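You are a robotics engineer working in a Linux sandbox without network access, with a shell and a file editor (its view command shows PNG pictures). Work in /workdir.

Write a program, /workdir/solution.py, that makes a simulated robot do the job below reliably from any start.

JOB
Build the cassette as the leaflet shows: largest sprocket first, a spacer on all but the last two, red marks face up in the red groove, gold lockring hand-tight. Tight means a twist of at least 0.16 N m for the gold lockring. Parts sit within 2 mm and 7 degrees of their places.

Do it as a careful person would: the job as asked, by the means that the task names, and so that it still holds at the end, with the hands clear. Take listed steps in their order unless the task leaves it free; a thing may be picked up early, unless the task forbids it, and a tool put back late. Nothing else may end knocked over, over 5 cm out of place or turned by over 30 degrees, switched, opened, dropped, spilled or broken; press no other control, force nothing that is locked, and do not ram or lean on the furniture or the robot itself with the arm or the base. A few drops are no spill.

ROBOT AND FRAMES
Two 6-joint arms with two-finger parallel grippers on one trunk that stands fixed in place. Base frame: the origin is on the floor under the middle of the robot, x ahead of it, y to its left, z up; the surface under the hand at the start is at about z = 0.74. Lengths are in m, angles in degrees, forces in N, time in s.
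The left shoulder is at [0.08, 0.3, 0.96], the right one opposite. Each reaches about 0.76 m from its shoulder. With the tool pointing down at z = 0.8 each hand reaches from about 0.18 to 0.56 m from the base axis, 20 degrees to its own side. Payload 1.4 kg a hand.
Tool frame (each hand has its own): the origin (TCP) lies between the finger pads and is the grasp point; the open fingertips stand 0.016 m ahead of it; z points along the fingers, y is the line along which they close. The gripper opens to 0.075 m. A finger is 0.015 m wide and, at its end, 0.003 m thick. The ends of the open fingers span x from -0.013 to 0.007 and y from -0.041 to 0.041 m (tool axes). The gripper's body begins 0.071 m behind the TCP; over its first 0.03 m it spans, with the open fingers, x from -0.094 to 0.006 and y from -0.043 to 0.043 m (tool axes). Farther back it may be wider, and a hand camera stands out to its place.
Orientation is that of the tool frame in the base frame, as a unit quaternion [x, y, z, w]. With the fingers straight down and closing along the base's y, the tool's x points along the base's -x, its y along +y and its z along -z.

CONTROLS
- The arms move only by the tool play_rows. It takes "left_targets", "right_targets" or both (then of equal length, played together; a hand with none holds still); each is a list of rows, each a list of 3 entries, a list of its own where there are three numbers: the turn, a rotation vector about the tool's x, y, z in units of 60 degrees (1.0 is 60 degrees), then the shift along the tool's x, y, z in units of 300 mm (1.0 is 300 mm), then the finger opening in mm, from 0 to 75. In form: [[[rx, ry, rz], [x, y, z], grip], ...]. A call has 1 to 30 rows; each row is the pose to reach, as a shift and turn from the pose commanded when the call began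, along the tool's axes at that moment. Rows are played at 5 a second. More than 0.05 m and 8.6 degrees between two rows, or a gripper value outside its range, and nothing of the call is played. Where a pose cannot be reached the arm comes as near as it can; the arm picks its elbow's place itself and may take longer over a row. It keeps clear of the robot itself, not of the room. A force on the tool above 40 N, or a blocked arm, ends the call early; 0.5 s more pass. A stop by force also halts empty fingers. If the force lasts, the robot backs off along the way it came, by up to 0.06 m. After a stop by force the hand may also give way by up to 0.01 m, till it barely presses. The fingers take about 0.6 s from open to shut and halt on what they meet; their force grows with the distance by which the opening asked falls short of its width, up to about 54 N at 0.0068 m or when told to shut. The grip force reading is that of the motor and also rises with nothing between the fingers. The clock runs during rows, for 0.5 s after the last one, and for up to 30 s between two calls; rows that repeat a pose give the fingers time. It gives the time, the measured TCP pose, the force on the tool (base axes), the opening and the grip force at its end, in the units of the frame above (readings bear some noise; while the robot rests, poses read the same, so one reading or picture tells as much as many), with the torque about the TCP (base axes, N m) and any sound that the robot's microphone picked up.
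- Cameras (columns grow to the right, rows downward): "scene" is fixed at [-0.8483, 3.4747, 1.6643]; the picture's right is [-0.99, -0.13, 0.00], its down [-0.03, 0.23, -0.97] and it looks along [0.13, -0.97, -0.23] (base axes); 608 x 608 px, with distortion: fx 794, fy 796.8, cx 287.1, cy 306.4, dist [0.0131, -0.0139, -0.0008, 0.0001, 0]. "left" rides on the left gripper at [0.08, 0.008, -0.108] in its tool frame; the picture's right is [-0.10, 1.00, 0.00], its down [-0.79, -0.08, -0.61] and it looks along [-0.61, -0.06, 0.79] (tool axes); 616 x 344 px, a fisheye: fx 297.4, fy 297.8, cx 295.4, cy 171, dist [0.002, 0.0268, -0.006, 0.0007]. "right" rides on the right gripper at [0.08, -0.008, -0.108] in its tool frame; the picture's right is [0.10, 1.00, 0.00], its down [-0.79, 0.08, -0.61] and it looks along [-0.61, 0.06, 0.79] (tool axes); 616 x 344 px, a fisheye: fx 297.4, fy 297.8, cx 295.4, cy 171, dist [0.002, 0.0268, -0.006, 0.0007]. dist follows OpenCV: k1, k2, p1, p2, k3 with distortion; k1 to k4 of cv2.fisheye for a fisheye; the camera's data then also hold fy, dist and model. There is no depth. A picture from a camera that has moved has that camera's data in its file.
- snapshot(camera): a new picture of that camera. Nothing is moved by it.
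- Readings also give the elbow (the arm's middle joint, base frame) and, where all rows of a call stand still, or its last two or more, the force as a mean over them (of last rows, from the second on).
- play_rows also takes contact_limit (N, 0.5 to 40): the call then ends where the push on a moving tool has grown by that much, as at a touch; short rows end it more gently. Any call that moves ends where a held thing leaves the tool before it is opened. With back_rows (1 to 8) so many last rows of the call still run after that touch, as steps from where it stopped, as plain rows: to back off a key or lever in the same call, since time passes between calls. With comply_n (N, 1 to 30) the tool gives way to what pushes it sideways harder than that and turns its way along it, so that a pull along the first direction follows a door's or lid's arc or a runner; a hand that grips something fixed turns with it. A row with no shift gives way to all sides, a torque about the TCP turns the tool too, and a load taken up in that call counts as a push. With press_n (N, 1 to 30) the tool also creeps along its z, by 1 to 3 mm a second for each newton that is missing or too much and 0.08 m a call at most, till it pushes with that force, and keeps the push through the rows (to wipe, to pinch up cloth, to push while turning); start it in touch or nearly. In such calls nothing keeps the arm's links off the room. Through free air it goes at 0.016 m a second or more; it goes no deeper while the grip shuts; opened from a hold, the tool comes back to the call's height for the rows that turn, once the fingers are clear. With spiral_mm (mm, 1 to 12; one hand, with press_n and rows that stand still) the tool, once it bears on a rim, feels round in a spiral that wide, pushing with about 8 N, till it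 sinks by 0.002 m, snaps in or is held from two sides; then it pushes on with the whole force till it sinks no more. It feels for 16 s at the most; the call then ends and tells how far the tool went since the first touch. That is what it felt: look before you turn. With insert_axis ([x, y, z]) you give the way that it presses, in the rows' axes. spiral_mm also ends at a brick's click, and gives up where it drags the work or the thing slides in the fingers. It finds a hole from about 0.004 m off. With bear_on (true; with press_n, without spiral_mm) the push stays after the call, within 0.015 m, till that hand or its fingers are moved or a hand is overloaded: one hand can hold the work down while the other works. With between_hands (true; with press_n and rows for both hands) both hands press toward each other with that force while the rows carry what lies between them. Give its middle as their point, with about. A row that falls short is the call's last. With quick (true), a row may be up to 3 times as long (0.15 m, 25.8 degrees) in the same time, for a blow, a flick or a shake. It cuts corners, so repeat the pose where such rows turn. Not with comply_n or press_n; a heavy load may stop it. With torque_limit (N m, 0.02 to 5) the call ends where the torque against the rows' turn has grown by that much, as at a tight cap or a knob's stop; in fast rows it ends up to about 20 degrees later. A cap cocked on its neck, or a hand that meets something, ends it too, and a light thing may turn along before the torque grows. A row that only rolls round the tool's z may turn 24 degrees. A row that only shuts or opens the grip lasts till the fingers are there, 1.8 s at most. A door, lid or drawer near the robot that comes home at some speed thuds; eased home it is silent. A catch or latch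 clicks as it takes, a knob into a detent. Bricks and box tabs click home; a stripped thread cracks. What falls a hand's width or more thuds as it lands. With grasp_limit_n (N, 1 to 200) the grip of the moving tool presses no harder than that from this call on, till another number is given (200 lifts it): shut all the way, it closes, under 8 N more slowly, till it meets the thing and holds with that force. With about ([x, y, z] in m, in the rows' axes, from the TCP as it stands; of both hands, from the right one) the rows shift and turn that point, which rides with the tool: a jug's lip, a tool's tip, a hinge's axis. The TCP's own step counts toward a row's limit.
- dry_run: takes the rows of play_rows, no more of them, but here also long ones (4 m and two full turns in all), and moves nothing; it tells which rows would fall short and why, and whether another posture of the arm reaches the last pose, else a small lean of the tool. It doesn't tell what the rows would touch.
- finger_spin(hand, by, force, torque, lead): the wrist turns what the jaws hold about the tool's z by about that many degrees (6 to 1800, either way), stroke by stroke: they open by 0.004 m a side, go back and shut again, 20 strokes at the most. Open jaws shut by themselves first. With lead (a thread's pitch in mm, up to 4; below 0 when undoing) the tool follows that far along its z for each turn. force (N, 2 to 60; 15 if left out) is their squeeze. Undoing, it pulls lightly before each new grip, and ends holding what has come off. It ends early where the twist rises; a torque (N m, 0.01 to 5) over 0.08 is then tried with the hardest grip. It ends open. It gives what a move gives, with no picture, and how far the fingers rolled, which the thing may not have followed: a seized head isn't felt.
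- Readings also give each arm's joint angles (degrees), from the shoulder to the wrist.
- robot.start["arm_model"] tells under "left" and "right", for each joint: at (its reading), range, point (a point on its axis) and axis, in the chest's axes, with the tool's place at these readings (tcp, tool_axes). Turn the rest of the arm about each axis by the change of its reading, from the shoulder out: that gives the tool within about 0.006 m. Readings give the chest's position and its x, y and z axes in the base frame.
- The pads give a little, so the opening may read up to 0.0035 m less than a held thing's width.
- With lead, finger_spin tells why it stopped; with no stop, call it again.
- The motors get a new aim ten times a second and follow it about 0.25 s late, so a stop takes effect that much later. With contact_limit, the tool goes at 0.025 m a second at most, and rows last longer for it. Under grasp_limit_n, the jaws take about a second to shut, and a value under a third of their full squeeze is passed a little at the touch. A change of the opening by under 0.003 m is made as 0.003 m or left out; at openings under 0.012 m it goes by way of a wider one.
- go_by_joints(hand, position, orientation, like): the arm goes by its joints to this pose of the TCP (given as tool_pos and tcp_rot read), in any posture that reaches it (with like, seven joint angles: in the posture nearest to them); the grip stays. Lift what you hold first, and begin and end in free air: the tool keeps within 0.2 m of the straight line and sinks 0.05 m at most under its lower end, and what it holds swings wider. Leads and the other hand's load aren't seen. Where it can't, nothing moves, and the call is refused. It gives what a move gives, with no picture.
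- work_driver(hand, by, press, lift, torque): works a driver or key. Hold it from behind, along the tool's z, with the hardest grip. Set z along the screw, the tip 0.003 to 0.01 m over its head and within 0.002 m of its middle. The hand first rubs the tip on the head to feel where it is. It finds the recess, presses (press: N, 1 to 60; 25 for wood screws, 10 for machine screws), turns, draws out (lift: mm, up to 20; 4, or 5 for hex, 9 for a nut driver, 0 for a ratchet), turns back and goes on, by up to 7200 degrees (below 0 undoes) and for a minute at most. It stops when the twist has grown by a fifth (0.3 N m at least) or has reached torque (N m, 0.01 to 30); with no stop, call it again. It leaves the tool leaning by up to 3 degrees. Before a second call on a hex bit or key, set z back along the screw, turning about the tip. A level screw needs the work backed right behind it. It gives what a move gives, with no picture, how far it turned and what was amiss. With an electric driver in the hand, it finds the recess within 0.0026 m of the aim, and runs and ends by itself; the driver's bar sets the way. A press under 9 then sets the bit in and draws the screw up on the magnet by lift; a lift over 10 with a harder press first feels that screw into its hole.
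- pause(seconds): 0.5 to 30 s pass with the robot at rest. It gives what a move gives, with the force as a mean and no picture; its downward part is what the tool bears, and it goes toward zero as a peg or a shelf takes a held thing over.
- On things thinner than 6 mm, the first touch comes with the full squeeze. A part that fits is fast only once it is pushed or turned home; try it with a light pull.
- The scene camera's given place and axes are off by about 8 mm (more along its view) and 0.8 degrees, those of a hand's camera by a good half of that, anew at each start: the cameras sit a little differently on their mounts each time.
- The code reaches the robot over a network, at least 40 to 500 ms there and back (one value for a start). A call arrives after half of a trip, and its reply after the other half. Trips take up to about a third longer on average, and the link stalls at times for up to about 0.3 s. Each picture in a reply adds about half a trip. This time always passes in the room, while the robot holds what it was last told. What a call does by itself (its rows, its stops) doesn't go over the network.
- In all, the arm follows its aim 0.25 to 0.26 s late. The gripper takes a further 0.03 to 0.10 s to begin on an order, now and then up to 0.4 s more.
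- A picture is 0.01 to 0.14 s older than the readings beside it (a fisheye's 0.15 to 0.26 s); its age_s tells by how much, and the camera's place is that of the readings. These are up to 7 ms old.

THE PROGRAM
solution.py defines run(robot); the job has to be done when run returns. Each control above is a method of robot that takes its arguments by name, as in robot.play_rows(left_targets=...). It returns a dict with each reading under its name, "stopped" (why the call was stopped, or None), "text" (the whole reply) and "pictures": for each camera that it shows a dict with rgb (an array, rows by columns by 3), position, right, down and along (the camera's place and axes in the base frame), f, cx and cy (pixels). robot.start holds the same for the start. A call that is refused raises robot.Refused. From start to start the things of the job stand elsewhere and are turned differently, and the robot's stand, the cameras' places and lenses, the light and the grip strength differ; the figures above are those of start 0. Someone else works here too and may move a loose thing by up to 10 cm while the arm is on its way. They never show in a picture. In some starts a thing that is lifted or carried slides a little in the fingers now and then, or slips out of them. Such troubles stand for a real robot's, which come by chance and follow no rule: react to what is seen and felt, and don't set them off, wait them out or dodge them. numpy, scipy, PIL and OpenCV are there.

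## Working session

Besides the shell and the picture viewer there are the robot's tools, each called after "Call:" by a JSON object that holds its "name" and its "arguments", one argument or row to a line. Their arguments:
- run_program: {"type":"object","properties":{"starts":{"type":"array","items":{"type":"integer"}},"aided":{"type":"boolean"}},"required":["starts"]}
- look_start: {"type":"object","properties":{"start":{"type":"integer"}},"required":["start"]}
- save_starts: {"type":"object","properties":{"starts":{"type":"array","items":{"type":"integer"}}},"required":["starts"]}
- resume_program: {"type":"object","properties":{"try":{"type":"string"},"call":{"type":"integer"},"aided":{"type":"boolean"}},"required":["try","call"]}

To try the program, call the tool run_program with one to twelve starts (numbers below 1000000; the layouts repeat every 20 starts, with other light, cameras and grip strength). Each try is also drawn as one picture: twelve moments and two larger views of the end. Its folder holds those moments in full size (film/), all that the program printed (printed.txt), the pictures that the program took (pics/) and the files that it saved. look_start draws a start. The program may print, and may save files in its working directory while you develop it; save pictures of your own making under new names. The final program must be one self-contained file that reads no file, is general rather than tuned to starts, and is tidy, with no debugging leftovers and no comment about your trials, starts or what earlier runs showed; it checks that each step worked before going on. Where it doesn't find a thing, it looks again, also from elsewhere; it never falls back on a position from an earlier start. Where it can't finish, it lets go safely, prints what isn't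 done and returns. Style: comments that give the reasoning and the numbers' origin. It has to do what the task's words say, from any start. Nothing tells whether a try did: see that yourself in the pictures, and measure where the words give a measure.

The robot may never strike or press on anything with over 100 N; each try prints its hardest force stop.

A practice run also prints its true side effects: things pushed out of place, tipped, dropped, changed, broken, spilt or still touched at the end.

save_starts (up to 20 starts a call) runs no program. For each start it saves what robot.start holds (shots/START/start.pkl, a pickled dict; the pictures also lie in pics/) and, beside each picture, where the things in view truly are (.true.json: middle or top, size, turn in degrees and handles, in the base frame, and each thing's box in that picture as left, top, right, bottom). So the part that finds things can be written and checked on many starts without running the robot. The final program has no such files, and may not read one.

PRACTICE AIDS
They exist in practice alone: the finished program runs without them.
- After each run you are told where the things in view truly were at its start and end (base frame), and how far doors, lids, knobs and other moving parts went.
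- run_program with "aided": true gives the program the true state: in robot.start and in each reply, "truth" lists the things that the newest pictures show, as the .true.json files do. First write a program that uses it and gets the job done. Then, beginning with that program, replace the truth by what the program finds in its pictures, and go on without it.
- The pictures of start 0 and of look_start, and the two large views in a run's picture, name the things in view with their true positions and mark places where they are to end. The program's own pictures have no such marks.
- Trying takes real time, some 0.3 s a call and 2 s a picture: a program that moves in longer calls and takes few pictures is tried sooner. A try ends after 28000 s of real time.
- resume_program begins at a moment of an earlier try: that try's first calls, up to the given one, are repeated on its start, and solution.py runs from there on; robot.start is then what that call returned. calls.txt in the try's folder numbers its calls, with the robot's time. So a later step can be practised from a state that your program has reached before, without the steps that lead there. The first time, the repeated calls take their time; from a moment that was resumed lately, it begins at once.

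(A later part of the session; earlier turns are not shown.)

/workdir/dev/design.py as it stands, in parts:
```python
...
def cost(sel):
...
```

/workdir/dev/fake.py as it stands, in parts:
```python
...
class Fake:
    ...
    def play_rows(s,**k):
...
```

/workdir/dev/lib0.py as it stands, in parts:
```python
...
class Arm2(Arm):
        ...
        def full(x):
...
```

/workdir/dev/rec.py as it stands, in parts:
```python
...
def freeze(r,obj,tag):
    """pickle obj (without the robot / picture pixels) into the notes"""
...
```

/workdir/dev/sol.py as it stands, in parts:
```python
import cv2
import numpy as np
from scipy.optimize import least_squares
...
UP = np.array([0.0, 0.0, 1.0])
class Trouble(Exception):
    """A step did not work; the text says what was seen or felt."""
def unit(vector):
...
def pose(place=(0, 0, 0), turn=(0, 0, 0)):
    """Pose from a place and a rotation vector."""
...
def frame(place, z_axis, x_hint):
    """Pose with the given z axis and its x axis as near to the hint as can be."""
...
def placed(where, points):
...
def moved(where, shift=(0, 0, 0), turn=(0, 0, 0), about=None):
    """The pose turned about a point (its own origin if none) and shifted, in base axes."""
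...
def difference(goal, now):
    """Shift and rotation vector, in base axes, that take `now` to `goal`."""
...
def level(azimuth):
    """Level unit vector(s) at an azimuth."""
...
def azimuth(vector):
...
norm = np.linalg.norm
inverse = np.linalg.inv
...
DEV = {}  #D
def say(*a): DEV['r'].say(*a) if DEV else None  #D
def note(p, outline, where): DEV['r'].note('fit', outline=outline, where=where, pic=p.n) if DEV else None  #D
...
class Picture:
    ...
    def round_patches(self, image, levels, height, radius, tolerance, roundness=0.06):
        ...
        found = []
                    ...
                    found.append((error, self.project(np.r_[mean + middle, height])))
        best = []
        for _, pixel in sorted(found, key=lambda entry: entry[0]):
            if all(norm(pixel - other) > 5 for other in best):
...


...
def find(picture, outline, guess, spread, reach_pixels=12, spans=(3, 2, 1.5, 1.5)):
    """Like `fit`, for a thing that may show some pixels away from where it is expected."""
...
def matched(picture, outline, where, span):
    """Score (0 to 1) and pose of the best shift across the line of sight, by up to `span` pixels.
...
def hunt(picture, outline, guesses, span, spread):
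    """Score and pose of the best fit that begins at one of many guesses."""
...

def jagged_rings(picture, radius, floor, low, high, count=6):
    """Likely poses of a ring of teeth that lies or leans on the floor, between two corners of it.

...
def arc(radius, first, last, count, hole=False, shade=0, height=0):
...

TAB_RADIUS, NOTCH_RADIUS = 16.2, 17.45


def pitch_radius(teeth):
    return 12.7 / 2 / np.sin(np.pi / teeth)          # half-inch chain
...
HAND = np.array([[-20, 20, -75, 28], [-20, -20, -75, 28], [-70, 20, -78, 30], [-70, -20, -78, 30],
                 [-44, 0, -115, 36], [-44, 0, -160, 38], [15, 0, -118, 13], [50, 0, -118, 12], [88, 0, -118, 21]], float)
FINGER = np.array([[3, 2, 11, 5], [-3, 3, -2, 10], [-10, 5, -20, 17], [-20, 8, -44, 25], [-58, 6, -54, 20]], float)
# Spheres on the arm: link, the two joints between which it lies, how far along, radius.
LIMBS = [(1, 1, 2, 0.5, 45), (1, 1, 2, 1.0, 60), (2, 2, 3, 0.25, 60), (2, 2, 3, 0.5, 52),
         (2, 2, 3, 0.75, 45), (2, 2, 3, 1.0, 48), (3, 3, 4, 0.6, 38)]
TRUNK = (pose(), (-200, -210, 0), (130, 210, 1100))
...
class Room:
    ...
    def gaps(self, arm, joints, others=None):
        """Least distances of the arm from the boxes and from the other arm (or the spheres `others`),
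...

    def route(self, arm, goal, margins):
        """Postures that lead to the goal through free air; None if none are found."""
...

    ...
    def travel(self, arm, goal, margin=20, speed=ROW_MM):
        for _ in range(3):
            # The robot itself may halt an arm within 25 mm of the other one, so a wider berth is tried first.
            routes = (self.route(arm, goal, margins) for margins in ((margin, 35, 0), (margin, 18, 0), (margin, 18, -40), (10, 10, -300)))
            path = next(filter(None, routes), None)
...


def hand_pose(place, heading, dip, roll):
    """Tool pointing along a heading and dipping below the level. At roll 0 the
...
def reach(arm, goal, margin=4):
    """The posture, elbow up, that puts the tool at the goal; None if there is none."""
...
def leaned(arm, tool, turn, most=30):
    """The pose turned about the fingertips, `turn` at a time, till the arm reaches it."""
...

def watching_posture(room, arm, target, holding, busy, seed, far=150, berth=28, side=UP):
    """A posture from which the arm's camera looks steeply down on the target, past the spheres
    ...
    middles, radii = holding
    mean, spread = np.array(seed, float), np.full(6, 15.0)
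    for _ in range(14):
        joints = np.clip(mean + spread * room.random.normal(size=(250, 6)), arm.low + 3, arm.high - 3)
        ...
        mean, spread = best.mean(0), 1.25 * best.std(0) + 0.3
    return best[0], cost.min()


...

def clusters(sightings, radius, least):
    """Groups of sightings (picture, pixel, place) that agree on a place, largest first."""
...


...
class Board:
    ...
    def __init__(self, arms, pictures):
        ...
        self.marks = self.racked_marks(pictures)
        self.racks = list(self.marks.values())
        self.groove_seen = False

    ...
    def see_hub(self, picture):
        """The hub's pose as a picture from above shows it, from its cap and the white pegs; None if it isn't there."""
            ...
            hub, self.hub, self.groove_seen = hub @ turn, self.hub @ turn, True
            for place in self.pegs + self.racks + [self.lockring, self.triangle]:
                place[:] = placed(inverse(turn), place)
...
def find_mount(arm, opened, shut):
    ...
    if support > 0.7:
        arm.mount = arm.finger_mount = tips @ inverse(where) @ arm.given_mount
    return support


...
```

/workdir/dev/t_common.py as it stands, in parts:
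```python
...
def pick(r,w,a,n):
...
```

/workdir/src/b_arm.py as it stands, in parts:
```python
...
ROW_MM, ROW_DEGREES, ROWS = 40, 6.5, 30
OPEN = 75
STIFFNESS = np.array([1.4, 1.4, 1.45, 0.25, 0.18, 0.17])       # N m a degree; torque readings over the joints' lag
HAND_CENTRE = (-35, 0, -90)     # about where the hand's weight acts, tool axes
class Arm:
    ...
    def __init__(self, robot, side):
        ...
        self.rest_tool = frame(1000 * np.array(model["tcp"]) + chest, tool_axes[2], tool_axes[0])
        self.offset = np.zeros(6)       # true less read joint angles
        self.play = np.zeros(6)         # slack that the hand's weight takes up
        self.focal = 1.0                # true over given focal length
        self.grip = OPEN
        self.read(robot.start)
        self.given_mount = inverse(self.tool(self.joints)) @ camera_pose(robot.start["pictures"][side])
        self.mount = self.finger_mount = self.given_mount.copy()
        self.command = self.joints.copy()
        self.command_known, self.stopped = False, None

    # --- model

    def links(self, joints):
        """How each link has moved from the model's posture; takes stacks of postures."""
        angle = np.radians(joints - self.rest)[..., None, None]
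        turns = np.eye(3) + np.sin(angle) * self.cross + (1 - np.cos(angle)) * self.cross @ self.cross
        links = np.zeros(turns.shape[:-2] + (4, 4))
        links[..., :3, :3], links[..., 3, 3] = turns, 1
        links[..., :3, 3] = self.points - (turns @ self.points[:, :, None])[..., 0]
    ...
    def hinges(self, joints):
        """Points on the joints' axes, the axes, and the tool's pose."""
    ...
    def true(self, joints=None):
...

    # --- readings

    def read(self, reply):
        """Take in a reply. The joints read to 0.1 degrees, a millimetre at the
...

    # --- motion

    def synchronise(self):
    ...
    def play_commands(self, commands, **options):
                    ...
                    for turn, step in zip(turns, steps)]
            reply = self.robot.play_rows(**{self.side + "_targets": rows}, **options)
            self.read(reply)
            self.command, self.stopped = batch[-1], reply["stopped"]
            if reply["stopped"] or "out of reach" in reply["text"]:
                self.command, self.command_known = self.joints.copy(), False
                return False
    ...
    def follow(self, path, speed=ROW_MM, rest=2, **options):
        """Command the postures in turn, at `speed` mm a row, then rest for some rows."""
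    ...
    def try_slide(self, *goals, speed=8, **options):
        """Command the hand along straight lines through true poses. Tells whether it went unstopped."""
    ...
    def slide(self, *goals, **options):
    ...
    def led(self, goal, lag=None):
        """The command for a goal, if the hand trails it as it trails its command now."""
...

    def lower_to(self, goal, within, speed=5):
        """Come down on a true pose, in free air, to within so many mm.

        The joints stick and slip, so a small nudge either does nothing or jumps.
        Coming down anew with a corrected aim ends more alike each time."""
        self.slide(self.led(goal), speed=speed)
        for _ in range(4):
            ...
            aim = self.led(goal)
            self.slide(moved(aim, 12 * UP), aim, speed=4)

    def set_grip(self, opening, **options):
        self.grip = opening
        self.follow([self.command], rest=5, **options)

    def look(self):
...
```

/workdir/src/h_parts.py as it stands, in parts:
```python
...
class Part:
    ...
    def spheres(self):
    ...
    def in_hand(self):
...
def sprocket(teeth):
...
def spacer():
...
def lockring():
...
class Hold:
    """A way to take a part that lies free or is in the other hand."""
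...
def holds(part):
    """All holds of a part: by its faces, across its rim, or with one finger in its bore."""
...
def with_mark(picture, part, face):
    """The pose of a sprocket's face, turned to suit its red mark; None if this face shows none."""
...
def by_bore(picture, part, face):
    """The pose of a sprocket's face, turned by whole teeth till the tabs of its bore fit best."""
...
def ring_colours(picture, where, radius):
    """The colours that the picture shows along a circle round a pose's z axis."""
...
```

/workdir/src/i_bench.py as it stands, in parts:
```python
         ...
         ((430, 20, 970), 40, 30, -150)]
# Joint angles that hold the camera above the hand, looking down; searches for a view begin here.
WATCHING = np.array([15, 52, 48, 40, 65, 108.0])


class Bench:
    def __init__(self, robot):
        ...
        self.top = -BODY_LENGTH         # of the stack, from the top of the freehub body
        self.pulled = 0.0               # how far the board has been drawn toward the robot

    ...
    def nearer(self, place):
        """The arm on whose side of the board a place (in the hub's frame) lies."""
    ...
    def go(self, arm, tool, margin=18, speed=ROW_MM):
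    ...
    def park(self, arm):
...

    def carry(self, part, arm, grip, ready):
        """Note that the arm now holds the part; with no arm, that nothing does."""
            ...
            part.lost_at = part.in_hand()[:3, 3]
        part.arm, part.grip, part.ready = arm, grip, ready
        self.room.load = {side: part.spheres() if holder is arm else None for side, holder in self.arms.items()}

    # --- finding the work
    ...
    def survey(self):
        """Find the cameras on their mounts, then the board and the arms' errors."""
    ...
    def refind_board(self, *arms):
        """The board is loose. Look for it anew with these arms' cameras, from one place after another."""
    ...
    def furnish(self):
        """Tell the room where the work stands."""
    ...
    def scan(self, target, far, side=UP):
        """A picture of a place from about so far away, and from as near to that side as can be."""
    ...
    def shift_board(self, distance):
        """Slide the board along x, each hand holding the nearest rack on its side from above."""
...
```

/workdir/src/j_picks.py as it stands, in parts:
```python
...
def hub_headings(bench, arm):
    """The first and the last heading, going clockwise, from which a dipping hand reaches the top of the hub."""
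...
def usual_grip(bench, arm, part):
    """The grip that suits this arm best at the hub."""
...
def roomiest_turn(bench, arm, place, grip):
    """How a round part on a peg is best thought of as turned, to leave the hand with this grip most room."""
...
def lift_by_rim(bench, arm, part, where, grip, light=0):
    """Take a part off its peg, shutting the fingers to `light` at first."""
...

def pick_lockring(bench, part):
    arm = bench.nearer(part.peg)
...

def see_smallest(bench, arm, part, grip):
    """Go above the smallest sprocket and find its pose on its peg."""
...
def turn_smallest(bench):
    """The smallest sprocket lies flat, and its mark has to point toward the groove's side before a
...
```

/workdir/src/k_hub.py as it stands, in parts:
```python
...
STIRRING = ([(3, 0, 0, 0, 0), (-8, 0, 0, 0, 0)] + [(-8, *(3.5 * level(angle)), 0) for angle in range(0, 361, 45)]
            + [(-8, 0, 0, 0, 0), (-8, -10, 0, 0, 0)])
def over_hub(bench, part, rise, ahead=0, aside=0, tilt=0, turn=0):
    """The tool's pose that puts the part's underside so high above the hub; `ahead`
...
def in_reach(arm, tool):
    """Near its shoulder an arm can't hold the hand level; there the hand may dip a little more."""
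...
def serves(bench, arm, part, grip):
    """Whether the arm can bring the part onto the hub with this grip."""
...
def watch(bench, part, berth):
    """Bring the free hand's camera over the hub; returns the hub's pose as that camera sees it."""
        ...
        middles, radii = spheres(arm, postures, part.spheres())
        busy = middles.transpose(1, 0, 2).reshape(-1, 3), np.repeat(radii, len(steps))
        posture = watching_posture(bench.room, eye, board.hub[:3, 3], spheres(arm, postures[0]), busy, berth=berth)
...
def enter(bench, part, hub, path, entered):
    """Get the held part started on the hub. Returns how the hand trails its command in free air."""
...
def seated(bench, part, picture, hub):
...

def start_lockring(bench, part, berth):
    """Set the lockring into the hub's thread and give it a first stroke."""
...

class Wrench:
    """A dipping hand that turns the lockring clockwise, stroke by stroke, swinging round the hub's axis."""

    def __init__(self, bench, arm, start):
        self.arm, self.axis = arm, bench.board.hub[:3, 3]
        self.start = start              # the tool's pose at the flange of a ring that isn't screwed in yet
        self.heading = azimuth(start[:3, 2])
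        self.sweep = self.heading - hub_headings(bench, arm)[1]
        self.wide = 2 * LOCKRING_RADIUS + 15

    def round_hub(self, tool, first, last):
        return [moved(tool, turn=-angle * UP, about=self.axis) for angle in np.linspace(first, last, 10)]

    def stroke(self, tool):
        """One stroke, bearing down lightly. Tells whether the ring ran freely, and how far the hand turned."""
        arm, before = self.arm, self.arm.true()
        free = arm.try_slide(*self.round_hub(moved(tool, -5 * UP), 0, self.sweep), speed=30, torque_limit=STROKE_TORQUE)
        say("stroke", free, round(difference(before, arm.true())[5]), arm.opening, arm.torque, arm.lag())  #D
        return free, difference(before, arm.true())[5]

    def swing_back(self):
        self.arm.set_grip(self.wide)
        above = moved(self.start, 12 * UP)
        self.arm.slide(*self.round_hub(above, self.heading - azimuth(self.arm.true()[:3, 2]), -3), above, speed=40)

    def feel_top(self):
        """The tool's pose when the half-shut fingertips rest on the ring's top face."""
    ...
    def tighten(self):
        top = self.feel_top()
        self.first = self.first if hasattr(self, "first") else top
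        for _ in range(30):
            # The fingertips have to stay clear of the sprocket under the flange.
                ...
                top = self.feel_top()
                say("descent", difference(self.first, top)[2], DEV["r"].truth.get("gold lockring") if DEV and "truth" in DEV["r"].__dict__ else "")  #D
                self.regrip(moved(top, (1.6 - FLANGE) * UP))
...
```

```bash
cd /workdir/src
cat > l_rescue.py <<'E'


# ---------------------------------------------------------------------------
# When a part has slipped: find it, pick it up, and pass it from hand to hand
# ---------------------------------------------------------------------------

def sighted(bench, picture, part, face, span, tilt, count=90):
    """Score and pose of a part's face that lies about as given, turned by half a tooth at most."""
    random, pitch = bench.room.random, 360 / max(part.teeth, 1)
    guesses = [face @ pose(random.normal(size=3) * (0, 0, 4), random.normal(size=3) * (tilt, tilt, 0))
               @ pose(turn=random.uniform(-0.5, 0.5) * pitch * (part.teeth > 0) * UP) for _ in range(count)]
    score, found = hunt(picture, part.plain, guesses, span, (5, 5, 8, 5, 5, 5 if part.teeth else 0.01))
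    if part.teeth:
        # Real teeth don't fit half a tooth farther on; other edges do.
        score -= max(0, matched(picture, part.plain, found @ pose(turn=pitch / 2 * UP), 0)[0])
    return score, found


def right_way_up(picture, part, face):
    """A part's pose from that of the face which the picture shows."""
    if part.name == "lockring":
        # Its top is evenly lit; on its underside the thread's collar gleams and casts shade.
        shades = np.array([ring_colours(picture, face, radius).mean(1) for radius in (14, 15.5, 17)])
        say("evenness", shades.std() / shades.mean())  #D
        return face if shades.std() < 0.06 * shades.mean() else face @ part.flip
    if not part.teeth:
        return face
    marked = with_mark(picture, part, face)
    part.marked = marked is not None
    return marked if part.marked else by_bore(picture, part, face) @ part.flip


def spot(bench, picture, part):
    """Score and pose of the likeliest place on the board for a lost part."""
    board, eye, corners = bench.board, picture.camera[:3, 3], ((-225, -350), (115, 350))
    if part.teeth:
        guesses = jagged_rings(picture, pitch_radius(part.teeth), bench.floor(), *corners)
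        alike = [board.marks[teeth] - MARK_RADIUS * UP for teeth in bench.racked if teeth != part.teeth]
        alike += [board.pegs[-1]] * (part.teeth != SMALLEST)
    else:
        guesses = smooth_rings(picture, part.plain, bench.floor() @ pose(part.thickness / 2 * UP), *corners)
        alike = board.pegs + [board.lockring]
    # What lies in line with a thing of the same look, or with the stack, is that thing.
    sights, fresh = placed(board.hub, alike + [(0, 0, bench.top)]) - eye, []
    for guess in guesses:
        if (norm(np.cross(sights, unit(guess[:3, 3] - eye)), axis=1).min() > 12 and len(fresh) < 8
                and all(norm(difference(guess, other) * (1, 1, 0, 0.6, 0.6, 0)) > 15 for other in fresh)):
            fresh.append(guess)
    return max((sighted(bench, picture, part, guess, 8, 3) for guess in fresh), key=lambda result: result[0], default=(0, None))


def locate(bench, part, near):
    """The pose of a part that lies or leans on the board, searching outward from a place; None if it isn't there."""
    places = placed(bench.floor(), [(x, y, 0) for x in (-140, 20) for y in (-250, -90, 90, 250)])
    for place in sorted(places, key=lambda place: norm((place - near)[:2])):
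        score, face = spot(bench, bench.scan(place, 270), part)
        say("spotted", round(score, 2), None if face is None else face[:3, 2:].T.ravel())  #D
        if score > 0.3:
            picture = bench.scan(face[:3, 3], max(160, 3.6 * part.radius), unit(UP + face[:3, 2]))
            score, face = sighted(bench, picture, part, face, 16, 3, 200)
            note(picture, part.plain, face)  #D
            say("close", round(score, 2), face[:3, 2:].T.ravel(), lies(part))  #D
            if score > 0.5:
                return right_way_up(picture, part, face)
    return None


def look_at_hub(bench, part):
    """Tells whether a part that was lost at the hub has dropped into its place, and if it lies
    across the top of the hub instead, its pose."""
    picture = bench.scan(bench.board.hub[:3, 3], 165)
    hub = bench.board.see_hub(picture)
    if hub is not None and seated(bench, part, picture, hub):
        return True, None
    score, face = sighted(bench, picture, part, (bench.board.hub if hub is None else hub) @ pose(part.thickness * UP), 35, 4, 200)
    say("on top", round(score, 2), difference(face, bench.board.hub))  #D
    return False, right_way_up(picture, part, face) if score > 0.5 and difference(face, bench.board.hub)[2] > -4 else None


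def leeway(bench, arm, where, hold, others, load=None):
    """The least room, in mm, that the arm has on its way into a hold, and -99 if it can't reach."""
    postures = []
    for step in hold.steps[::-1]:
        postures.append(reach(arm, where @ step, 2.5))
        if postures[-1] is None:
            return -99
    own = spheres(arm, np.array(postures), load, hold.opening)
    return min(bench.room.from_boxes(own, hold.lands).min(), apart(own, others, BERTH).min(), 2 * arm.from_stops(postures))


def between(one, opening, hold):
    """The room that a hand at the pose `one` leaves another hand on its way into a hold of the same part."""
    first, second = hand_spheres(opening), hand_spheres(hold.opening)
    steps = np.array([placed(step, second[:, :3]) for step in hold.steps])
    return apart((steps, second[:, 3]), (placed(one, first[:, :3]), first[:, 3]), BERTH, len(HAND)).min()


def final_holds(bench, arm, part):
    """The holds that serve this arm at the hub, the likest to its usual grip first."""
    usual = usual_grip(bench, arm, part)
    good = [hold for hold in holds(part) if hold.final and (not part.teeth or serves(bench, arm, part, hold.grip))]
    return sorted(good, key=lambda hold: norm(difference(hold.grip, usual)[3:]))


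def approach(bench, arm, part, where, hold):
    """Go to the first step of a hold and see from there how the part truly lies."""
    arm.grip = hold.opening
    bench.go(arm, where @ hold.steps[0], 12)
    picture = arm.look()
    score, face = sighted(bench, picture, part, where @ hold.face, 35, 3, 150)
    note(picture, part.plain, face)  #D
    say("approach", round(score, 2), difference(face @ hold.face, where))  #D
    if score < 0.3:
        raise Trouble(f"the {part.name} isn't where it was thought to be")
    marked = with_mark(picture, part, face) if part.teeth else None
    if marked is not None:
        part.marked = True
        return marked
    if not part.marked and hold.face[2, 2] > 0:
        return face @ part.flip         # the mark was looked for on the wrong face
    return face @ hold.face


def take(arm, part, where, hold, lying):
    """Go on into the hold and shut the fingers."""
    *way, tool = [where @ step for step in hold.steps[1:]]
    back = unit(way[-1][:3, 3] - tool[:3, 3])
    arm.slide(*map(arm.led, way), speed=12)
    if lying and hold.lands:
        # A thin part is only caught if the fingertips bear on the board.
        arm.lower_to(moved(tool, 7 * back), 1.8, back)
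        arm.slide(arm.led(moved(tool, -4 * back)), speed=3)
    else:
        arm.lower_to(tool, 2, back)
    arm.set_grip(part.firm)
    say("taken", arm.opening, round(hold.width, 1), arm.squeeze, difference(arm.true(), tool))  #D
    if not arm.holds() or arm.opening > hold.width + 5:
        raise Trouble(f"the {part.name} isn't in the fingers")


def note_hold(bench, arm, part, hold):
    """Note how the arm holds the part after `take`."""
    grip = hold.grip
    if hold.lands and not part.rim_hold:
        # The outer finger may have passed over the rim, into a window.
        grip = moved(grip, unit(grip[:3, 1] * (grip[:3, 1] @ grip[:3, 3])) * (arm.opening - hold.width) / 2)
    if hold.final and not part.teeth:
        # A round part has no direction of its own.
        grip = pose(turn=(azimuth(usual_grip(bench, arm, part)[:3, 2]) - azimuth(grip[:3, 2])) * UP) @ grip
    bench.carry(part, arm, grip, hold.final and part.marked and serves(bench, arm, part, grip))


def pick_up(bench, part, where):
    """Take up a part that lies at `where`, with the arm and the hold that have most room and
    leave the shortest way to a grip for the hub."""
    finals = {arm: final_holds(bench, arm, part) for arm in bench.arms.values()}
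    options = []
    for arm in bench.arms.values():
        other = bench.other(arm)
        bench.park(other)
        others = spheres(other, other.joints)
        for hold in holds(part):
            tool = where @ hold.grip
            if (where @ hold.face)[2, 2] < 0 or tool[2, 2] > 0.1 or tool[:3, 2] @ unit(tool[:3, 3] - arm.points[0]) < 0:
                continue
            room = leeway(bench, arm, where, hold, others)
            if room < 1 or reach(arm, moved(tool, 30 * UP), 2) is None:
                continue
            if hold.final and (not part.teeth or serves(bench, arm, part, hold.grip)):
                prospect = 20
            else:
                prospect = np.clip(max(between(hold.grip, hold.opening, final) for final in finals[other][:4]), -10, 10)
            # Chance keeps a hold that has failed from being chosen again and again.
            slant = hold.lands * (1 + (where @ hold.face)[:3, 2] @ tool[:3, 2]) * (not part.rim_hold)
            options.append((min(room, 15) + prospect - 60 * slant + bench.room.random.normal() * 2, room, arm, hold))
    if not options:
        raise Trouble(f"the {part.name} lies where no hand can take it")
    _, room, arm, hold = max(options, key=lambda option: option[0])
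    say("pick_up", len(options), round(_), round(room), arm.side, hold.lands, hold.final, hold.face[2, 2], part.marked, (where @ hold.grip)[:3, 2], hold.grip[:3, 3])  #D
    found = approach(bench, arm, part, where, hold)
    if norm(difference(found, where)[3:]) > 25:
        raise Trouble(f"the {part.name} lies otherwise than it seemed")
    take(arm, part, found, hold, True)
    held = arm.true()
    arm.slide(moved(held, 35 * UP), speed=3)
    if not arm.holds() or difference(arm.true(), held)[2] < 15:
        raise Trouble(f"the {part.name} doesn't come up with the fingers")
    note_hold(bench, arm, part, hold)


def meeting(bench, part, choice):
    """A posture for the arm that holds the part, and the hold, of those given, that the other hand can take there.
    The meeting is in front of the hub and low over the board, so that a part that slips stays on it."""
    holder, taker, random = part.arm, bench.other(part.arm), bench.room.random
    best, found = (-np.inf, None, None), 0
    for _ in range(6000 if choice else 0):
        hold = choice[random.integers(len(choice))]
        where = bench.board.hub @ pose(random.uniform((-160, -130, -60), (-50, 130, 50)), Rotation.random(random_state=random).as_rotvec(degrees=True))
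        tools = where @ part.grip, where @ hold.grip
        if any(tool[2, 2] > 0.1 or tool[:3, 2] @ unit(tool[:3, 3] - arm.points[0]) < 0.35 for arm, tool in zip((holder, taker), tools)):
            continue
        posture = reach(holder, tools[0], 5)
        if posture is None:
            continue
        own = spheres(holder, posture, opening=holder.opening + RELEASE)
        room = leeway(bench, taker, where, hold, own)
        if room < 2 or reach(holder, tools[0] @ pose(-45 * UP), 2) is None:
            continue
        room = min(room, bench.room.gaps(holder, posture)[0] - 10, 2 * holder.from_stops(posture))
        # The part's weight should not twist it between either pair of pads.
        twist = sum(abs(np.cross(where[:3, 3] - tool[:3, 3], UP) @ tool[:3, 1]) for tool in tools)
        if room >= 2:
            best, found = max(best, (min(room, 16) - twist / 8 - where[2, 3] / 30, posture, hold), key=lambda entry: entry[0]), found + 1
        if found == 12:
            break
    say("meeting", len(choice), found, _ if choice else 0, best[0])  #D
    return best[1:]


def hand_over(bench, part):
    """Let the other hand take the part: in a hold for the hub if the holder leaves room for one, else in one that
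    makes that room. If its look shows that the plan was wrong, the part stays where it is, better known."""
    holder, taker = part.arm, bench.other(part.arm)
    bench.park(taker)

    def room_for(hold):
        # Till the mark has been seen, the look has to show the face that should bear it.
        return between(part.grip, holder.opening + RELEASE, hold) if part.marked or hold.face[2, 2] > 0 else -99

    finals = [hold for hold in final_holds(bench, taker, part) if room_for(hold) > 2]
    posture, hold = meeting(bench, part, finals[:2])
    if hold is None:
        posture, hold = meeting(bench, part, finals[2:8])
    if hold is None:
        aims = final_holds(bench, holder, part)[:4]
        others = [hold for hold in holds(part) if (part.rim_hold or not hold.lands) and room_for(hold) > 2]
        others.sort(key=lambda hold: -min(room_for(hold), max(between(hold.grip, hold.opening, aim) for aim in aims)))
        posture, hold = meeting(bench, part, others[:10])
    if hold is None:
        raise Trouble(f"the hands find no way to pass the {part.name}")
    bench.room.travel(holder, posture, 15, 30)
    expected = part.in_hand()
    say("hand_over", holder.side, hold.final, hold.lands, hold.face[2, 2], round(azimuth(hold.grip[:3, 2])), expected[:3, 2:].T.ravel(), holder.true()[:3, 2], (expected @ hold.grip)[:3, 2])  #D
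    where = approach(bench, taker, part, expected, hold)
    bench.carry(part, holder, inverse(where) @ holder.true(), False)
    if norm(difference(where, expected)[3:]) > 25 or leeway(bench, taker, where, hold, spheres(holder, holder.joints)) < -3:
        return
    take(taker, part, where, hold, False)
    holder.set_grip(min(holder.opening + RELEASE, OPEN))
    note_hold(bench, taker, part, hold)
    holder.slide(holder.true() @ pose(-45 * UP), speed=6)
    if not taker.holds():
        raise Trouble(f"the {part.name} fell between the hands")
    bench.park(holder)


def set_down(bench, part):
    """Lay the held part on a free spot of the board and let go."""
    arm, other, floor, random = part.arm, bench.other(part.arm), bench.floor(), bench.room.random
    bench.park(other)
    rim = placed(inverse(part.grip), np.vstack([part.radius * level(np.arange(0, 360, 20)), [-part.thickness * UP]]))
    options = []
    for _ in range(500):
        tool = hand_pose(placed(floor, random.uniform((-150, -250, 0), (40, 250, 0))), *random.uniform((-90, 35, -110), (90, 90, 110)))
        tool = moved(tool, (floor[2, 3] + 2 - placed(tool, np.vstack([rim, PAD_CORNER]))[:, 2].min()) * UP)
        hold = Hold([pose(45 * UP), np.eye(4)], None, arm.opening + RELEASE, None, False, True)
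        hold.steps = [step @ tool for step in hold.steps]
        room = leeway(bench, arm, np.eye(4), hold, spheres(other, other.joints), part.spheres())
        # The flatter it is laid, the less it topples.
        options.append((min(room, 8) + 6 * abs((tool @ inverse(part.grip))[2, 2]), tool))
    tool = max(options, key=lambda option: option[0])[1]
    bench.go(arm, moved(tool, 45 * UP), 12)
    arm.try_slide(arm.led(tool), speed=4)
    bench.carry(part, None, None, False)
    arm.set_grip(min(arm.opening + RELEASE, OPEN))
    arm.slide(arm.true() @ pose(-45 * UP), speed=6)
    bench.park(arm)
E
cat > m_main.py <<'E'


# ---------------------------------------------------------------------------
# The job
# ---------------------------------------------------------------------------

# With the hub no farther off than this, an upright hand reaches all racks.
WORKING_X = 502
ATTEMPTS = 8


def withdraw(bench, part=None):
    """After a mishap, bring both hands into free air. A part that is still in the fingers stays there."""
    if part is not None and part.arm is not None and not part.arm.holds():
        bench.carry(part, None, None, False)
    holder = None if part is None else part.arm
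    for arm in sorted(bench.arms.values(), key=lambda arm: arm is holder):
        with suppress(Trouble):
            if arm is holder:
                place = placed(inverse(bench.board.hub), part.in_hand()[:3, 3])
                if norm(place[:2]) < 25 and place[2] < 25:
                    arm.slide(in_reach(arm, moved(arm.true(), (12 - place[2]) * UP)), in_reach(arm, over_hub(bench, part, 25)), speed=4)
                continue
            if arm.holds():
                arm.set_grip(min(arm.opening + RELEASE, OPEN))
            if bench.room.gaps(arm, arm.joints)[:2].min() < 15:
                arm.try_slide(leaned(arm, arm.true() @ pose(-45 * UP), np.cross(UP, arm.true()[:3, 2])), speed=6)
        with suppress(Trouble):
            bench.park(arm)


def persist(bench, step, attempts=3):
    """Do a step that carries nothing. After a mishap, withdraw, look for the board anew, and try again."""
    for attempt in range(attempts):
        try:
            if attempt:
                bench.refind_board(*bench.arms.values())
            return step()
        except Trouble as trouble:
            say("TROUBLE", trouble)  #D
            withdraw(bench)
            if attempt == attempts - 1:
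                raise
            print(f"Trying again: {trouble}.")


def find_again(bench, part):
    """Look for a part that isn't in a hand after a mishap, and pick it up if it lies about.
    Tells whether it has dropped into its place on the hub."""
    hub, where = bench.board.hub, None
    if part.lost_at is None:
        # It was never lifted, so the whole board may have been moved.
        bench.refind_board(*bench.arms.values())
        near = placed(bench.board.hub, bench.board.marks.get(part.teeth, part.peg))
    else:
        near = part.lost_at
        if norm((near - hub[:3, 3])[:2]) < 60:
            in_place, where = look_at_hub(bench, part)
            if in_place:
                return True
    where = locate(bench, part, near) if where is None else where
    if where is not None:
        bench.racked.discard(part.teeth)
        bench.furnish()
        part.lost_at = where[:3, 3]
        pick_up(bench, part, where)
    return False


def add(bench, part, pick, mount):
    """Get a part onto the hub: `pick` takes it from its place and `mount` puts it on."""
    mishaps = 0                     # since it was last picked up
    for attempt in range(ATTEMPTS):
        try:
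            if mishaps >= 3 and part.arm is not None:
                set_down(bench, part)
            if part.arm is None:
                mishaps = 0
                if attempt and find_again(bench, part):
                    break
            if part.arm is None:
                pick(bench, part)
                bench.racked.discard(part.teeth)
                bench.furnish()
            for _ in range(4):
                if not part.ready:
                    hand_over(bench, part)
            if not part.ready:
                raise Trouble(f"no grip on the {part.name} serves at the hub")
            # If the robot has halted the hands as too near each other, the watching one has to stand farther off.
            mount(bench, part, BERTH + 10 * mishaps)
            break
        except Trouble as trouble:
            say("TROUBLE", trouble, lies(part))  #D
            print(f"Trying again: {trouble}.")
            mishaps += 1
            withdraw(bench, part)
            state(bench, part)  #D
    else:
        if part.arm is not None:
            set_down(bench, part)
        raise Trouble(f"the {part.name} couldn't be put on")
    bench.top += part.thickness
    bench.furnish()


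def add_spacer(bench, side):
    """Add a spacer from the given side of the board while there is one, the farthest first."""
    part = spacer()
    bench.spacers.sort(key=lambda peg: (peg[1] * side > 0, peg[0]))
    part.peg = bench.spacers.pop()
    add(bench, part, pick_spacer, put_on)


def add_smallest(bench):
    part = sprocket(SMALLEST)
    part.peg = bench.board.pegs[-1]
    add(bench, part, pick_smallest, put_on)


def add_lockring(bench):
    part, top = lockring(), bench.top
    part.peg = bench.board.lockring
    add(bench, part, pick_lockring, start_lockring)
    bench.top = top
    arm = bench.nearer(part.peg)

    def tighten():
        bench.park(bench.other(arm))
        tighten_lockring(bench, arm)

    persist(bench, tighten)


def draw_board_near(bench):
    for _ in range(3):
        if bench.board.hub[0, 3] > WORKING_X + 12:
            bench.shift_board(WORKING_X - bench.board.hub[0, 3])


def push_board_back(bench):
    for _ in range(3):
        if abs(bench.pulled) > 25:
            bench.shift_board(bench.pulled - 8)


def run(robot):
    bench = Bench(robot)
    steps = [("finding the work", bench.survey),
             ("drawing the board within reach", lambda: persist(bench, lambda: draw_board_near(bench))),
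             ("turning the smallest sprocket's mark toward the groove", lambda: persist(bench, lambda: turn_smallest(bench)))]
    for teeth in RACKED:
        steps.append((f"the {teeth}-tooth sprocket", lambda teeth=teeth: add(bench, sprocket(teeth), pick_racked, put_on)))
        if teeth != RACKED[-1]:
            steps.append(("its spacer", lambda teeth=teeth: add_spacer(bench, bench.board.marks[teeth][1])))
    steps += [("the smallest sprocket", lambda: add_smallest(bench)), ("the lockring", lambda: add_lockring(bench))]
    for number, (_, step) in enumerate(steps):
        try:
            step()
            state(bench, None, f"done{number}")  #D
        except Trouble as trouble:
            print(f"Stopped: {trouble}. Not done: {', '.join(name for name, _ in steps[number:])}.")
            break
    else:
        print("The cassette is built and its lockring is tight.")
    if bench.board is not None:
        try:
            persist(bench, lambda: push_board_back(bench))
        except Trouble as trouble:
            print(f"The board isn't back in its place: {trouble}.")
    withdraw(bench)
E
```

```text
(no output)
```

```bash
cd /workdir/src
python - <<'E'
import re
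def sub(f,a,b,n=1):
    s=open(f).read();assert s.count(a)>=1,(f,a);open(f,'w').write(s.replace(a,b) if n==0 else s.replace(a,b,n))
sub('a_base.py','import cv2\n','from contextlib import suppress\n\nimport cv2\n')
open('a_const.py','w').write('''

# ---------------------------------------------------------------------------
# Sizes (mm). The robot's are given; the kit's are measured in close-up pictures.
# ---------------------------------------------------------------------------

TABLE_Z = 740
TIP_Z = 16                          # the fingertips, ahead of the TCP
PAD_CORNER = (6.5, 0, TIP_Z)        # the pads' corner on the camera's side
OPEN = 75
RELEASE = 16                        # how much wider the fingers go to let go

# The order on the leaflet: these sprockets stand in racks, the smallest lies on a peg.
RACKED, SMALLEST, SPACERS = (32, 28, 24, 21, 18, 16, 14), 12, 6
SPROCKET_THICKNESS, SMALLEST_THICKNESS, TOOTH_TIP = 1.8, 5.0, 2.5
TAB_RADIUS, NOTCH_RADIUS = 16.2, 17.45
MARK_RADIUS, SMALLEST_MARK_RADIUS = 20.7, 18.4
SPACER_RADIUS, SPACER_BORE, SPACER_THICKNESS = 21.0, 17.6, 3.0
LOCKRING_RADIUS, LOCKRING_BORE, LOCKRING_HEIGHT, FLANGE, THREAD_PITCH = 19.3, 11.0, 12.0, 5.0, 1.06
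PEG_RADIUS, PEG_HEIGHT, RACK_THICKNESS = 15.0, 13.5, 13.0
CAP_RADIUS, BODY_LENGTH = 7.7, 35.0                 # the axle's cap is flush with the splined body
HUB_ABOVE_PEGS, TRIANGLE_ABOVE_PEGS, LOCKRING_ABOVE_PEGS = 153.5, 2.5, 4.5
LEAFLET_FOOT, LEAFLET_LEAN = (115, 0, -174), 29     # from the top of the hub; degrees

# N m. The job asks for 0.16, and the joints' friction may show as up to 0.2 more.
STROKE_TORQUE, TIGHTENING_TORQUE = 0.3, 0.4
''')
open('a_dev.py','a').write('''def lies(part):  #D
    W = {32: 'thirty-two', 28: 'twenty-eight', 24: 'twenty-four', 21: 'twenty-one', 18: 'eighteen', 16: 'sixteen', 14: 'fourteen', 12: 'twelve'}  #D
    t = getattr(DEV.get('r'), '__dict__', {}).get('truth', {}).get(W[part.teeth] + '-tooth sprocket' if part.teeth else 'gold ' + part.name)  #D
    return t and ('TRUE', np.round(1000 * np.array(t['centre'])).tolist(), t.get('yaw'), t.get('tilt'))  #D
def state(bench, part, tag=None): DEV['freeze']((bench, part), tag or f"t{DEV['r'].n}") if DEV else None  #D
''')
sub('e_shapes.py','TAB_RADIUS, NOTCH_RADIUS = 16.2, 17.45\n\n\n','')
# arm
f='b_arm.py'
sub(f,'OPEN = 75\n','')
sub(f,'''        self.offset = np.zeros(6)       # true less read joint angles
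        self.play = np.zeros(6)         # slack that the hand's weight takes up
        self.focal = 1.0                # true over given focal length
        self.grip = OPEN
''','''        self.grip = OPEN                # the opening that is asked for
''')
sub(f,'''        self.mount = self.finger_mount = self.given_mount.copy()
''','''        self.finger_mount = self.given_mount.copy()
        self.forget_errors()
''')
sub(f,'''    # --- model
''','''    # --- model

    def forget_errors(self):
        self.offset = np.zeros(6)       # true less read joint angles
        self.play = np.zeros(6)         # slack that the hand's weight takes up
        self.focal = 1.0                # true over given focal length
        self.mount = self.finger_mount  # the camera's pose in tool axes
''')
sub(f,'''    # --- readings
''','''    def from_stops(self, joints):
        """How many degrees the nearest joint is from the end of its range."""
        return np.minimum(joints - self.low, self.high - joints).min()

    # --- readings
''')
sub(f,'''    # --- motion
''','''    def holds(self):
        """Whether something keeps the fingers apart. The thinnest part reads 0.9 mm."""
        return self.opening > self.grip + 0.6 and self.squeeze > 8

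    # --- motion
''')
sub(f,'''            reply = self.robot.play_rows(**{self.side + "_targets": rows}, **options)
''','''            try:
                reply = self.robot.play_rows(**{self.side + "_targets": rows}, **options)
            except self.robot.Refused as refusal:
                raise Trouble(f"the robot refused a move: {refusal}") from refusal
''')
sub(f,'''    def lower_to(self, goal, within, speed=5):
        """Come down on a true pose, in free air, to within so many mm.
''','''    def lower_to(self, goal, within, back=UP):
        """Come down on a true pose from the side `back`, in free air, to within so many mm.
''')
sub(f,'self.slide(self.led(goal), speed=speed)','self.slide(self.led(goal), speed=5)')
sub(f,'moved(aim, 12 * UP), aim','moved(aim, 12 * back), aim')
sub(f,'''    def set_grip(self, opening, **options):
        self.grip = opening
        self.follow([self.command], rest=5, **options)''','''    def set_grip(self, opening):
        self.grip = opening
        self.follow([self.command], rest=5)''')
# fit
f='d_fit.py'
sub(f,'def jagged_rings(picture, radius, floor, low, high, count=6):','''def smooth_rings(picture, outline, floor, low, high):
    """Likely poses of a ring that lies flat on the floor, between two corners of it, the likeliest first."""
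    guesses = [floor @ pose((x, y, 0)) for x in range(low[0], high[0], 18) for y in range(low[1], high[1], 18)]
    return [where for _, where in sorted((matched(picture, outline, guess, 13) for guess in guesses), key=lambda result: -result[0])]


def jagged_rings(picture, radius, floor, low, high):''')
sub(f,'lies or leans on the floor, between two corners of it.','lies or leans on the floor, between two corners of it, the likeliest first.')
s=open(f).read();s=s[:s.index('    best = []\n    for _, where in sorted(found')]+'    return [where for _, where in sorted(found, key=lambda entry: -entry[0])]\n';open(f,'w').write(s)
# room
f='f_room.py';s=open(f).read()
a=s.index('TRUNK = ');b=s.index('    def route(')
s=s[:a]+'''BULKY = len(HAND) + len(LIMBS) + 1      # an arm's spheres end with these; before them come the fingers and the load
TRUNK = (pose(), (-200, -210, 0), (130, 210, 1100))
# The robot halts its arms when their bulky parts are within about 25 mm of each other by these spheres.
BERTH = 28


def hand_spheres(opening):
    fingers = [sphere * (1, side, 1, 1) + (0, side * opening / 2, 0, 0) for sphere in FINGER for side in (1, -1)]
    return np.vstack([fingers, HAND])


def spheres(arm, joints, load=None, opening=None):
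    """Middles and radii of the spheres that cover an arm and its load, for a stack of postures."""
    points, axes, tool = arm.hinges(joints + arm.offset)
    hand = hand_spheres(max(arm.grip, arm.opening) if opening is None else opening)
    hand = hand if load is None else np.vstack([load, hand])
    middles = [hand[:, :3] @ np.swapaxes(tool[..., :3, :3], -1, -2) + tool[..., None, :3, 3]]
    middles += [points[..., [a], :] * (1 - share) + points[..., [b], :] * share for a, b, share, _ in LIMBS]
    middles.append(points[..., [4], :] + 22 * axes[..., [4], :])          # the wrist's outer motor
    return np.concatenate(middles, -2), np.r_[hand[:, 3], [limb[3] for limb in LIMBS], 50]


def apart(own, others, berth=0, bulky=BULKY):
    """For each posture in `own`, its least distance from the other spheres; between bulky ones, less the berth."""
    gaps = norm(own[0][..., None, :] - others[0], axis=-1) - own[1][:, None] - others[1]
    gaps[..., -bulky:, -bulky:] -= berth
    return gaps.min((-1, -2))


class Room:
    """Upright boxes (pose, low corner, high corner) that the hands stay out of."""

    def __init__(self, arms):
        self.arms = arms
        self.boxes = dict(trunk=TRUNK)
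        self.load = {side: None for side in arms}
        self.fence = None               # a box inside which carried parts stay, so that they can't fall far
        self.random = np.random.default_rng(0)

    def from_boxes(self, own, lands=False):
        """For each posture in `own`, its least distance from the boxes. Fingertips that are to land may
        touch the board, and they stop 5 mm short of their aim."""
        middles, radii = own
        least = np.inf
        for name, (where, low, high) in self.boxes.items():
            local = placed(inverse(where), middles + 5 * lands * UP)
            gaps = norm(np.maximum(0, np.maximum(np.subtract(low, local), local - high)), axis=-1) - radii
            if name == "trunk":                   # the arm's root stands on it
                gaps = gaps[..., :-len(LIMBS) - 1]
            if name == "board" and lands:
                gaps = gaps[..., -BULKY - 6:]
            least = np.minimum(least, gaps.min(-1))
        return least

    def gaps(self, arm, joints, others=None):
        """Least distances of the arm from the boxes and from the other arm (or the spheres `others`),
        and that of its load from the fence, for each posture."""
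        load = self.load[arm.side]
        own = spheres(arm, joints, load)
        if others is None:
            other = next(other for other in self.arms.values() if other is not arm)
            others = spheres(other, other.joints, self.load[other.side])
        least = self.from_boxes(own)
        inside = np.full_like(least, 999)
        if load is not None:
            where, low, high = self.fence
            middle = placed(inverse(where), arm.true(joints)[..., :3, :] @ np.r_[load[:, :3].mean(0), 1])
            inside = np.minimum(middle - low, high - middle).min(-1)
        return np.stack([least, apart(own, others), inside], -1)

'''+s[b:]
s=s.replace('''# Spheres on the arm: link, the two joints between which it lies, how far along, radius.
LIMBS = [(1, 1, 2, 0.5, 45), (1, 1, 2, 1.0, 60), (2, 2, 3, 0.25, 60), (2, 2, 3, 0.5, 52),
         (2, 2, 3, 0.75, 45), (2, 2, 3, 1.0, 48), (3, 3, 4, 0.6, 38)]''','''# Spheres on the arm: the two joints between which each lies, how far along, radius.
LIMBS = [(1, 2, 0.5, 45), (1, 2, 1.0, 60), (2, 3, 0.25, 60), (2, 3, 0.5, 52), (2, 3, 0.75, 45), (2, 3, 1.0, 48), (3, 4, 0.6, 38)]''')
s=s.replace('def watching_posture(room, arm, target, holding, busy, seed, far=150, berth=28, side=UP):','def watching_posture(room, arm, target, holding, busy, far=150, berth=BERTH, side=UP):')
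s=s.replace('    mean, spread = np.array(seed, float), np.full(6, 15.0)\n','    # The search begins with the camera on top of the hand, looking down.\n    mean, spread = np.array([15, 52, 48, 40, 65, 108.0]), np.full(6, 15.0)\n')
s=s.replace('return best[0], cost.min()','return best[0]')
s=s.replace("            # The robot itself may halt an arm within 25 mm of the other one, so a wider berth is tried first.\n","            # Wide margins are tried first: from the boxes, from the other arm, inside the fence.\n")
open(f,'w').write(s)
sub('i_bench.py','''# Joint angles that hold the camera above the hand, looking down; searches for a view begin here.
WATCHING = np.array([15, 52, 48, 40, 65, 108.0])
''','')
sub('i_bench.py','''        self.pulled = 0.0 ''','''        self.carried = None             # the part that is in a hand
        self.pulled = 0.0 ''')
sub('i_bench.py','''        part.arm, part.grip, part.ready = arm, grip, ready
''','''        part.arm, part.grip, part.ready = arm, grip, ready
        self.carried = None if arm is None else part
''')
sub('i_bench.py','def carry(self, part, arm, grip, ready):','def carry(self, part, arm=None, grip=None, ready=False):')
for f in('k_hub.py','l_rescue.py','m_main.py'):sub(f,'bench.carry(part, None, None, False)','bench.carry(part)',0)
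# survey
f='g_survey.py'
sub(f,'        self.racks = list(self.marks.values())\n','')
sub(f,'self.pegs + self.racks + [self.lockring, self.triangle]','[*self.pegs, *self.marks.values(), self.lockring, self.triangle]')
sub(f,'''        arm.mount = arm.finger_mount = tips @ inverse(where) @ arm.given_mount
    return support''','''        arm.finger_mount = tips @ inverse(where) @ arm.given_mount
    say("mount", support)  #D
    return support > 0.7''')
sub(f,'def clusters(','''# Degrees by which each joint may lie anywhere in its slack, from picture to picture.
SLACK = np.array([0.15, 0.08, 0.08, 0.15, 0.15, 0.2])


def clusters(''')
sub('k_hub.py','busy = middles.transpose(1, 0, 2).reshape(-1, 3), np.repeat(radii, len(steps))','busy = np.vstack(middles), np.tile(radii, len(steps))')
# lockring
f='j_picks.py';s=open(f).read();a=s.index('def pick_lockring');b=s.index('def see_smallest')
s=s[:a]+'''def see_lockring(bench, arm, part, where, grip, rise):
    """Go above the lockring and find the level pose of its top."""
    arm.grip = 2 * part.radius + 16
    bench.go(arm, moved(where @ grip, rise * UP), 12)
    # From aslant the flange's lower edge shows too, and would be taken for the upper one.
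    heading = azimuth(grip[:3, 2])
    outline = np.vstack([part.outline, arc(part.radius, heading + 110, heading + 250, 16, height=-FLANGE)])
    picture = arm.look()
    found, support = find(picture, outline, where, (4, 4, 1, 0.3, 0.3, 0.01), 22)
    note(picture, outline, found)  #D
    say("lockring", difference(found, where), support)  #D
    if support < 0.4:
        raise Trouble("the lockring isn't where it was")
    return frame(found[:3, 3], UP, where[:3, 0])


def pick_lockring(bench, part):
    arm = bench.nearer(part.peg)
    grip = usual_grip(bench, arm, part)
    where = roomiest_turn(bench, arm, placed(bench.board.hub, (*part.peg[:2], LOCKRING_ABOVE_PEGS - HUB_ABOVE_PEGS)), grip)
    lift_by_rim(bench, arm, part, see_lockring(bench, arm, part, where, grip, 45), grip)


'''+s[b:];open(f,'w').write(s)
f='k_hub.py';s=open(f).read();a=s.index('def start_lockring');b=s.index('    def round_hub')
s=s[:a]+'''class Wrench:
    """A dipping hand that turns the lockring clockwise, stroke by stroke, swinging round the hub's axis."""

    def __init__(self, bench, part):
        self.bench, self.part, self.arm = bench, part, bench.nearer(part.peg)
        self.wide = 2 * part.radius + 15
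        self.start = None               # the tool's pose at the flange of a ring that isn't screwed in yet
        self.axis = self.heading = self.sweep = None
        self.first = None               # the height at which the ring's top was first felt

    def take_stand(self, axis, start):
        self.axis, self.start, self.heading = axis, start, azimuth(start[:3, 2])
        self.sweep = self.heading - hub_headings(self.bench, self.arm)[1]

    def set_on(self, bench, part, berth):
        """Set the held ring into the hub's thread and give it a first stroke."""
        self.arm = arm = part.arm
        lag = enter(bench, part, watch(bench, part, berth), STIRRING, lambda seen: norm(seen[:2, 3]) < 1.7)
        arm.slide(arm.led(over_hub(bench, part, -7), lag), speed=4)
        bench.park(bench.other(arm))
        self.take_stand(bench.board.hub[:3, 3], over_hub(bench, part, -1))
        bench.carry(part)
        self.stroke(self.start)
        self.swing_back()

'''+s[b:]
s=s.replace('''        top = self.feel_top()
        self.first = self.first if hasattr(self, "first") else top
''','''        bench, part = self.bench, self.part
        if self.start is None or norm(difference(self.start, self.arm.true())) > 40:
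            # The hand isn't at the ring, so it has to find it first.
            bench.park(bench.other(self.arm))
            grip = usual_grip(bench, self.arm, part)
            top = see_lockring(bench, self.arm, part, bench.board.hub @ pose((FLANGE + 3) * UP), grip, 25)
            self.take_stand(top[:3, 3], moved(top @ grip, 3 * UP))
        top = self.feel_top()
        self.first = top[2, 3] if self.first is None else self.first
''').replace('difference(self.first, top)[2]','self.first - top[2, 3]')
open(f,'w').write(s)
f='m_main.py';s=open(f).read()
s=s.replace('''def withdraw(bench, part=None):
    """After a mishap, bring both hands into free air. A part that is still in the fingers stays there."""
    if part is not None and part.arm is not None and not part.arm.holds():''','''def withdraw(bench):
    """After a mishap, bring both hands into free air. A part that is still in the fingers stays there."""
    part = bench.carried
    if part is not None and not part.arm.holds():''').replace('withdraw(bench, part)','withdraw(bench)')
s=s.replace('''        if part.arm is not None:
            set_down(bench, part)
        raise Trouble(f"the {part.name} couldn't''','''        raise Trouble(f"the {part.name} couldn't''')
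a=s.index('def add_lockring');b=s.index('def draw_board_near')
s=s[:a]+'''def add_lockring(bench):
    part = lockring()
    part.peg = bench.board.lockring
    wrench = Wrench(bench, part)
    add(bench, part, pick_lockring, wrench.set_on)
    persist(bench, wrench.tighten)


'''+s[b:]
a=s.index('def draw_board_near')
s=s[:a]+'''def prepare(bench):
    """Find the work, draw the board within reach, and turn the smallest sprocket."""
    def draw_near():
        for _ in range(3):
            if bench.board.hub[0, 3] > WORKING_X + 12:
                bench.shift_board(WORKING_X - bench.board.hub[0, 3])

    bench.survey()
    persist(bench, draw_near)
    # If it doesn't turn on its peg, it can still be turned by passing it from hand to hand.
    with suppress(Trouble):
        persist(bench, lambda: turn_smallest(bench), 2)


def tidy_up(bench):
    """Lay down what is still held, and push the board back to where it stood."""
    if bench.carried is not None:
        set_down(bench, bench.carried)
    for _ in range(3):
        if abs(bench.pulled) > 25:
            bench.shift_board(bench.pulled - 8)


def run(robot):
    bench = Bench(robot)
    steps = [("preparing", partial(prepare, bench))]
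    for teeth in RACKED:
        steps.append((f"the {teeth}-tooth sprocket", partial(add, bench, sprocket(teeth), pick_racked, put_on)))
        if teeth != RACKED[-1]:
            steps.append(("its spacer", partial(add_spacer, bench, teeth)))
    steps += [("the smallest sprocket", partial(add_smallest, bench)), ("the lockring", partial(add_lockring, bench))]
    for number, (_, step) in enumerate(steps):
        try:
            step()
            state(bench, None, f"done{number}")  #D
        except Trouble as trouble:
            print(f"Stopped: {trouble}. Not done: {', '.join(name for name, _ in steps[number:])}.")
            break
    else:
        print("The cassette is built and its lockring is tight.")
    try:
        persist(bench, partial(tidy_up, bench))
    except Trouble as trouble:
        print(f"Not tidied up: {trouble}.")
    withdraw(bench)
'''
s=s.replace('''def add_spacer(bench, side):
    """Add a spacer from the given side of the board while there is one, the farthest first."""
    part = spacer()
''','''def add_spacer(bench, teeth):
    """Add the spacer for a sprocket: from its side of the board while there is one, the farthest first."""
    part, side = spacer(), bench.board.marks[teeth][1]
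''')
open(f,'w').write(s)
sub('a_base.py','from contextlib import suppress\n','from contextlib import suppress\nfrom functools import partial\n')
E
./build.sh; cd ..; python -m pyflakes dev/sol.py 2>&1 | head; python -c "
import sys;sys.path.insert(0,'dev');import sol"
cat >> dev/hook.py <<'E'
    sol.DEV['freeze']=lambda obj,tag:rec.freeze(r,obj,tag)
E
```

```text
python3.13: No module named pyflakes
```

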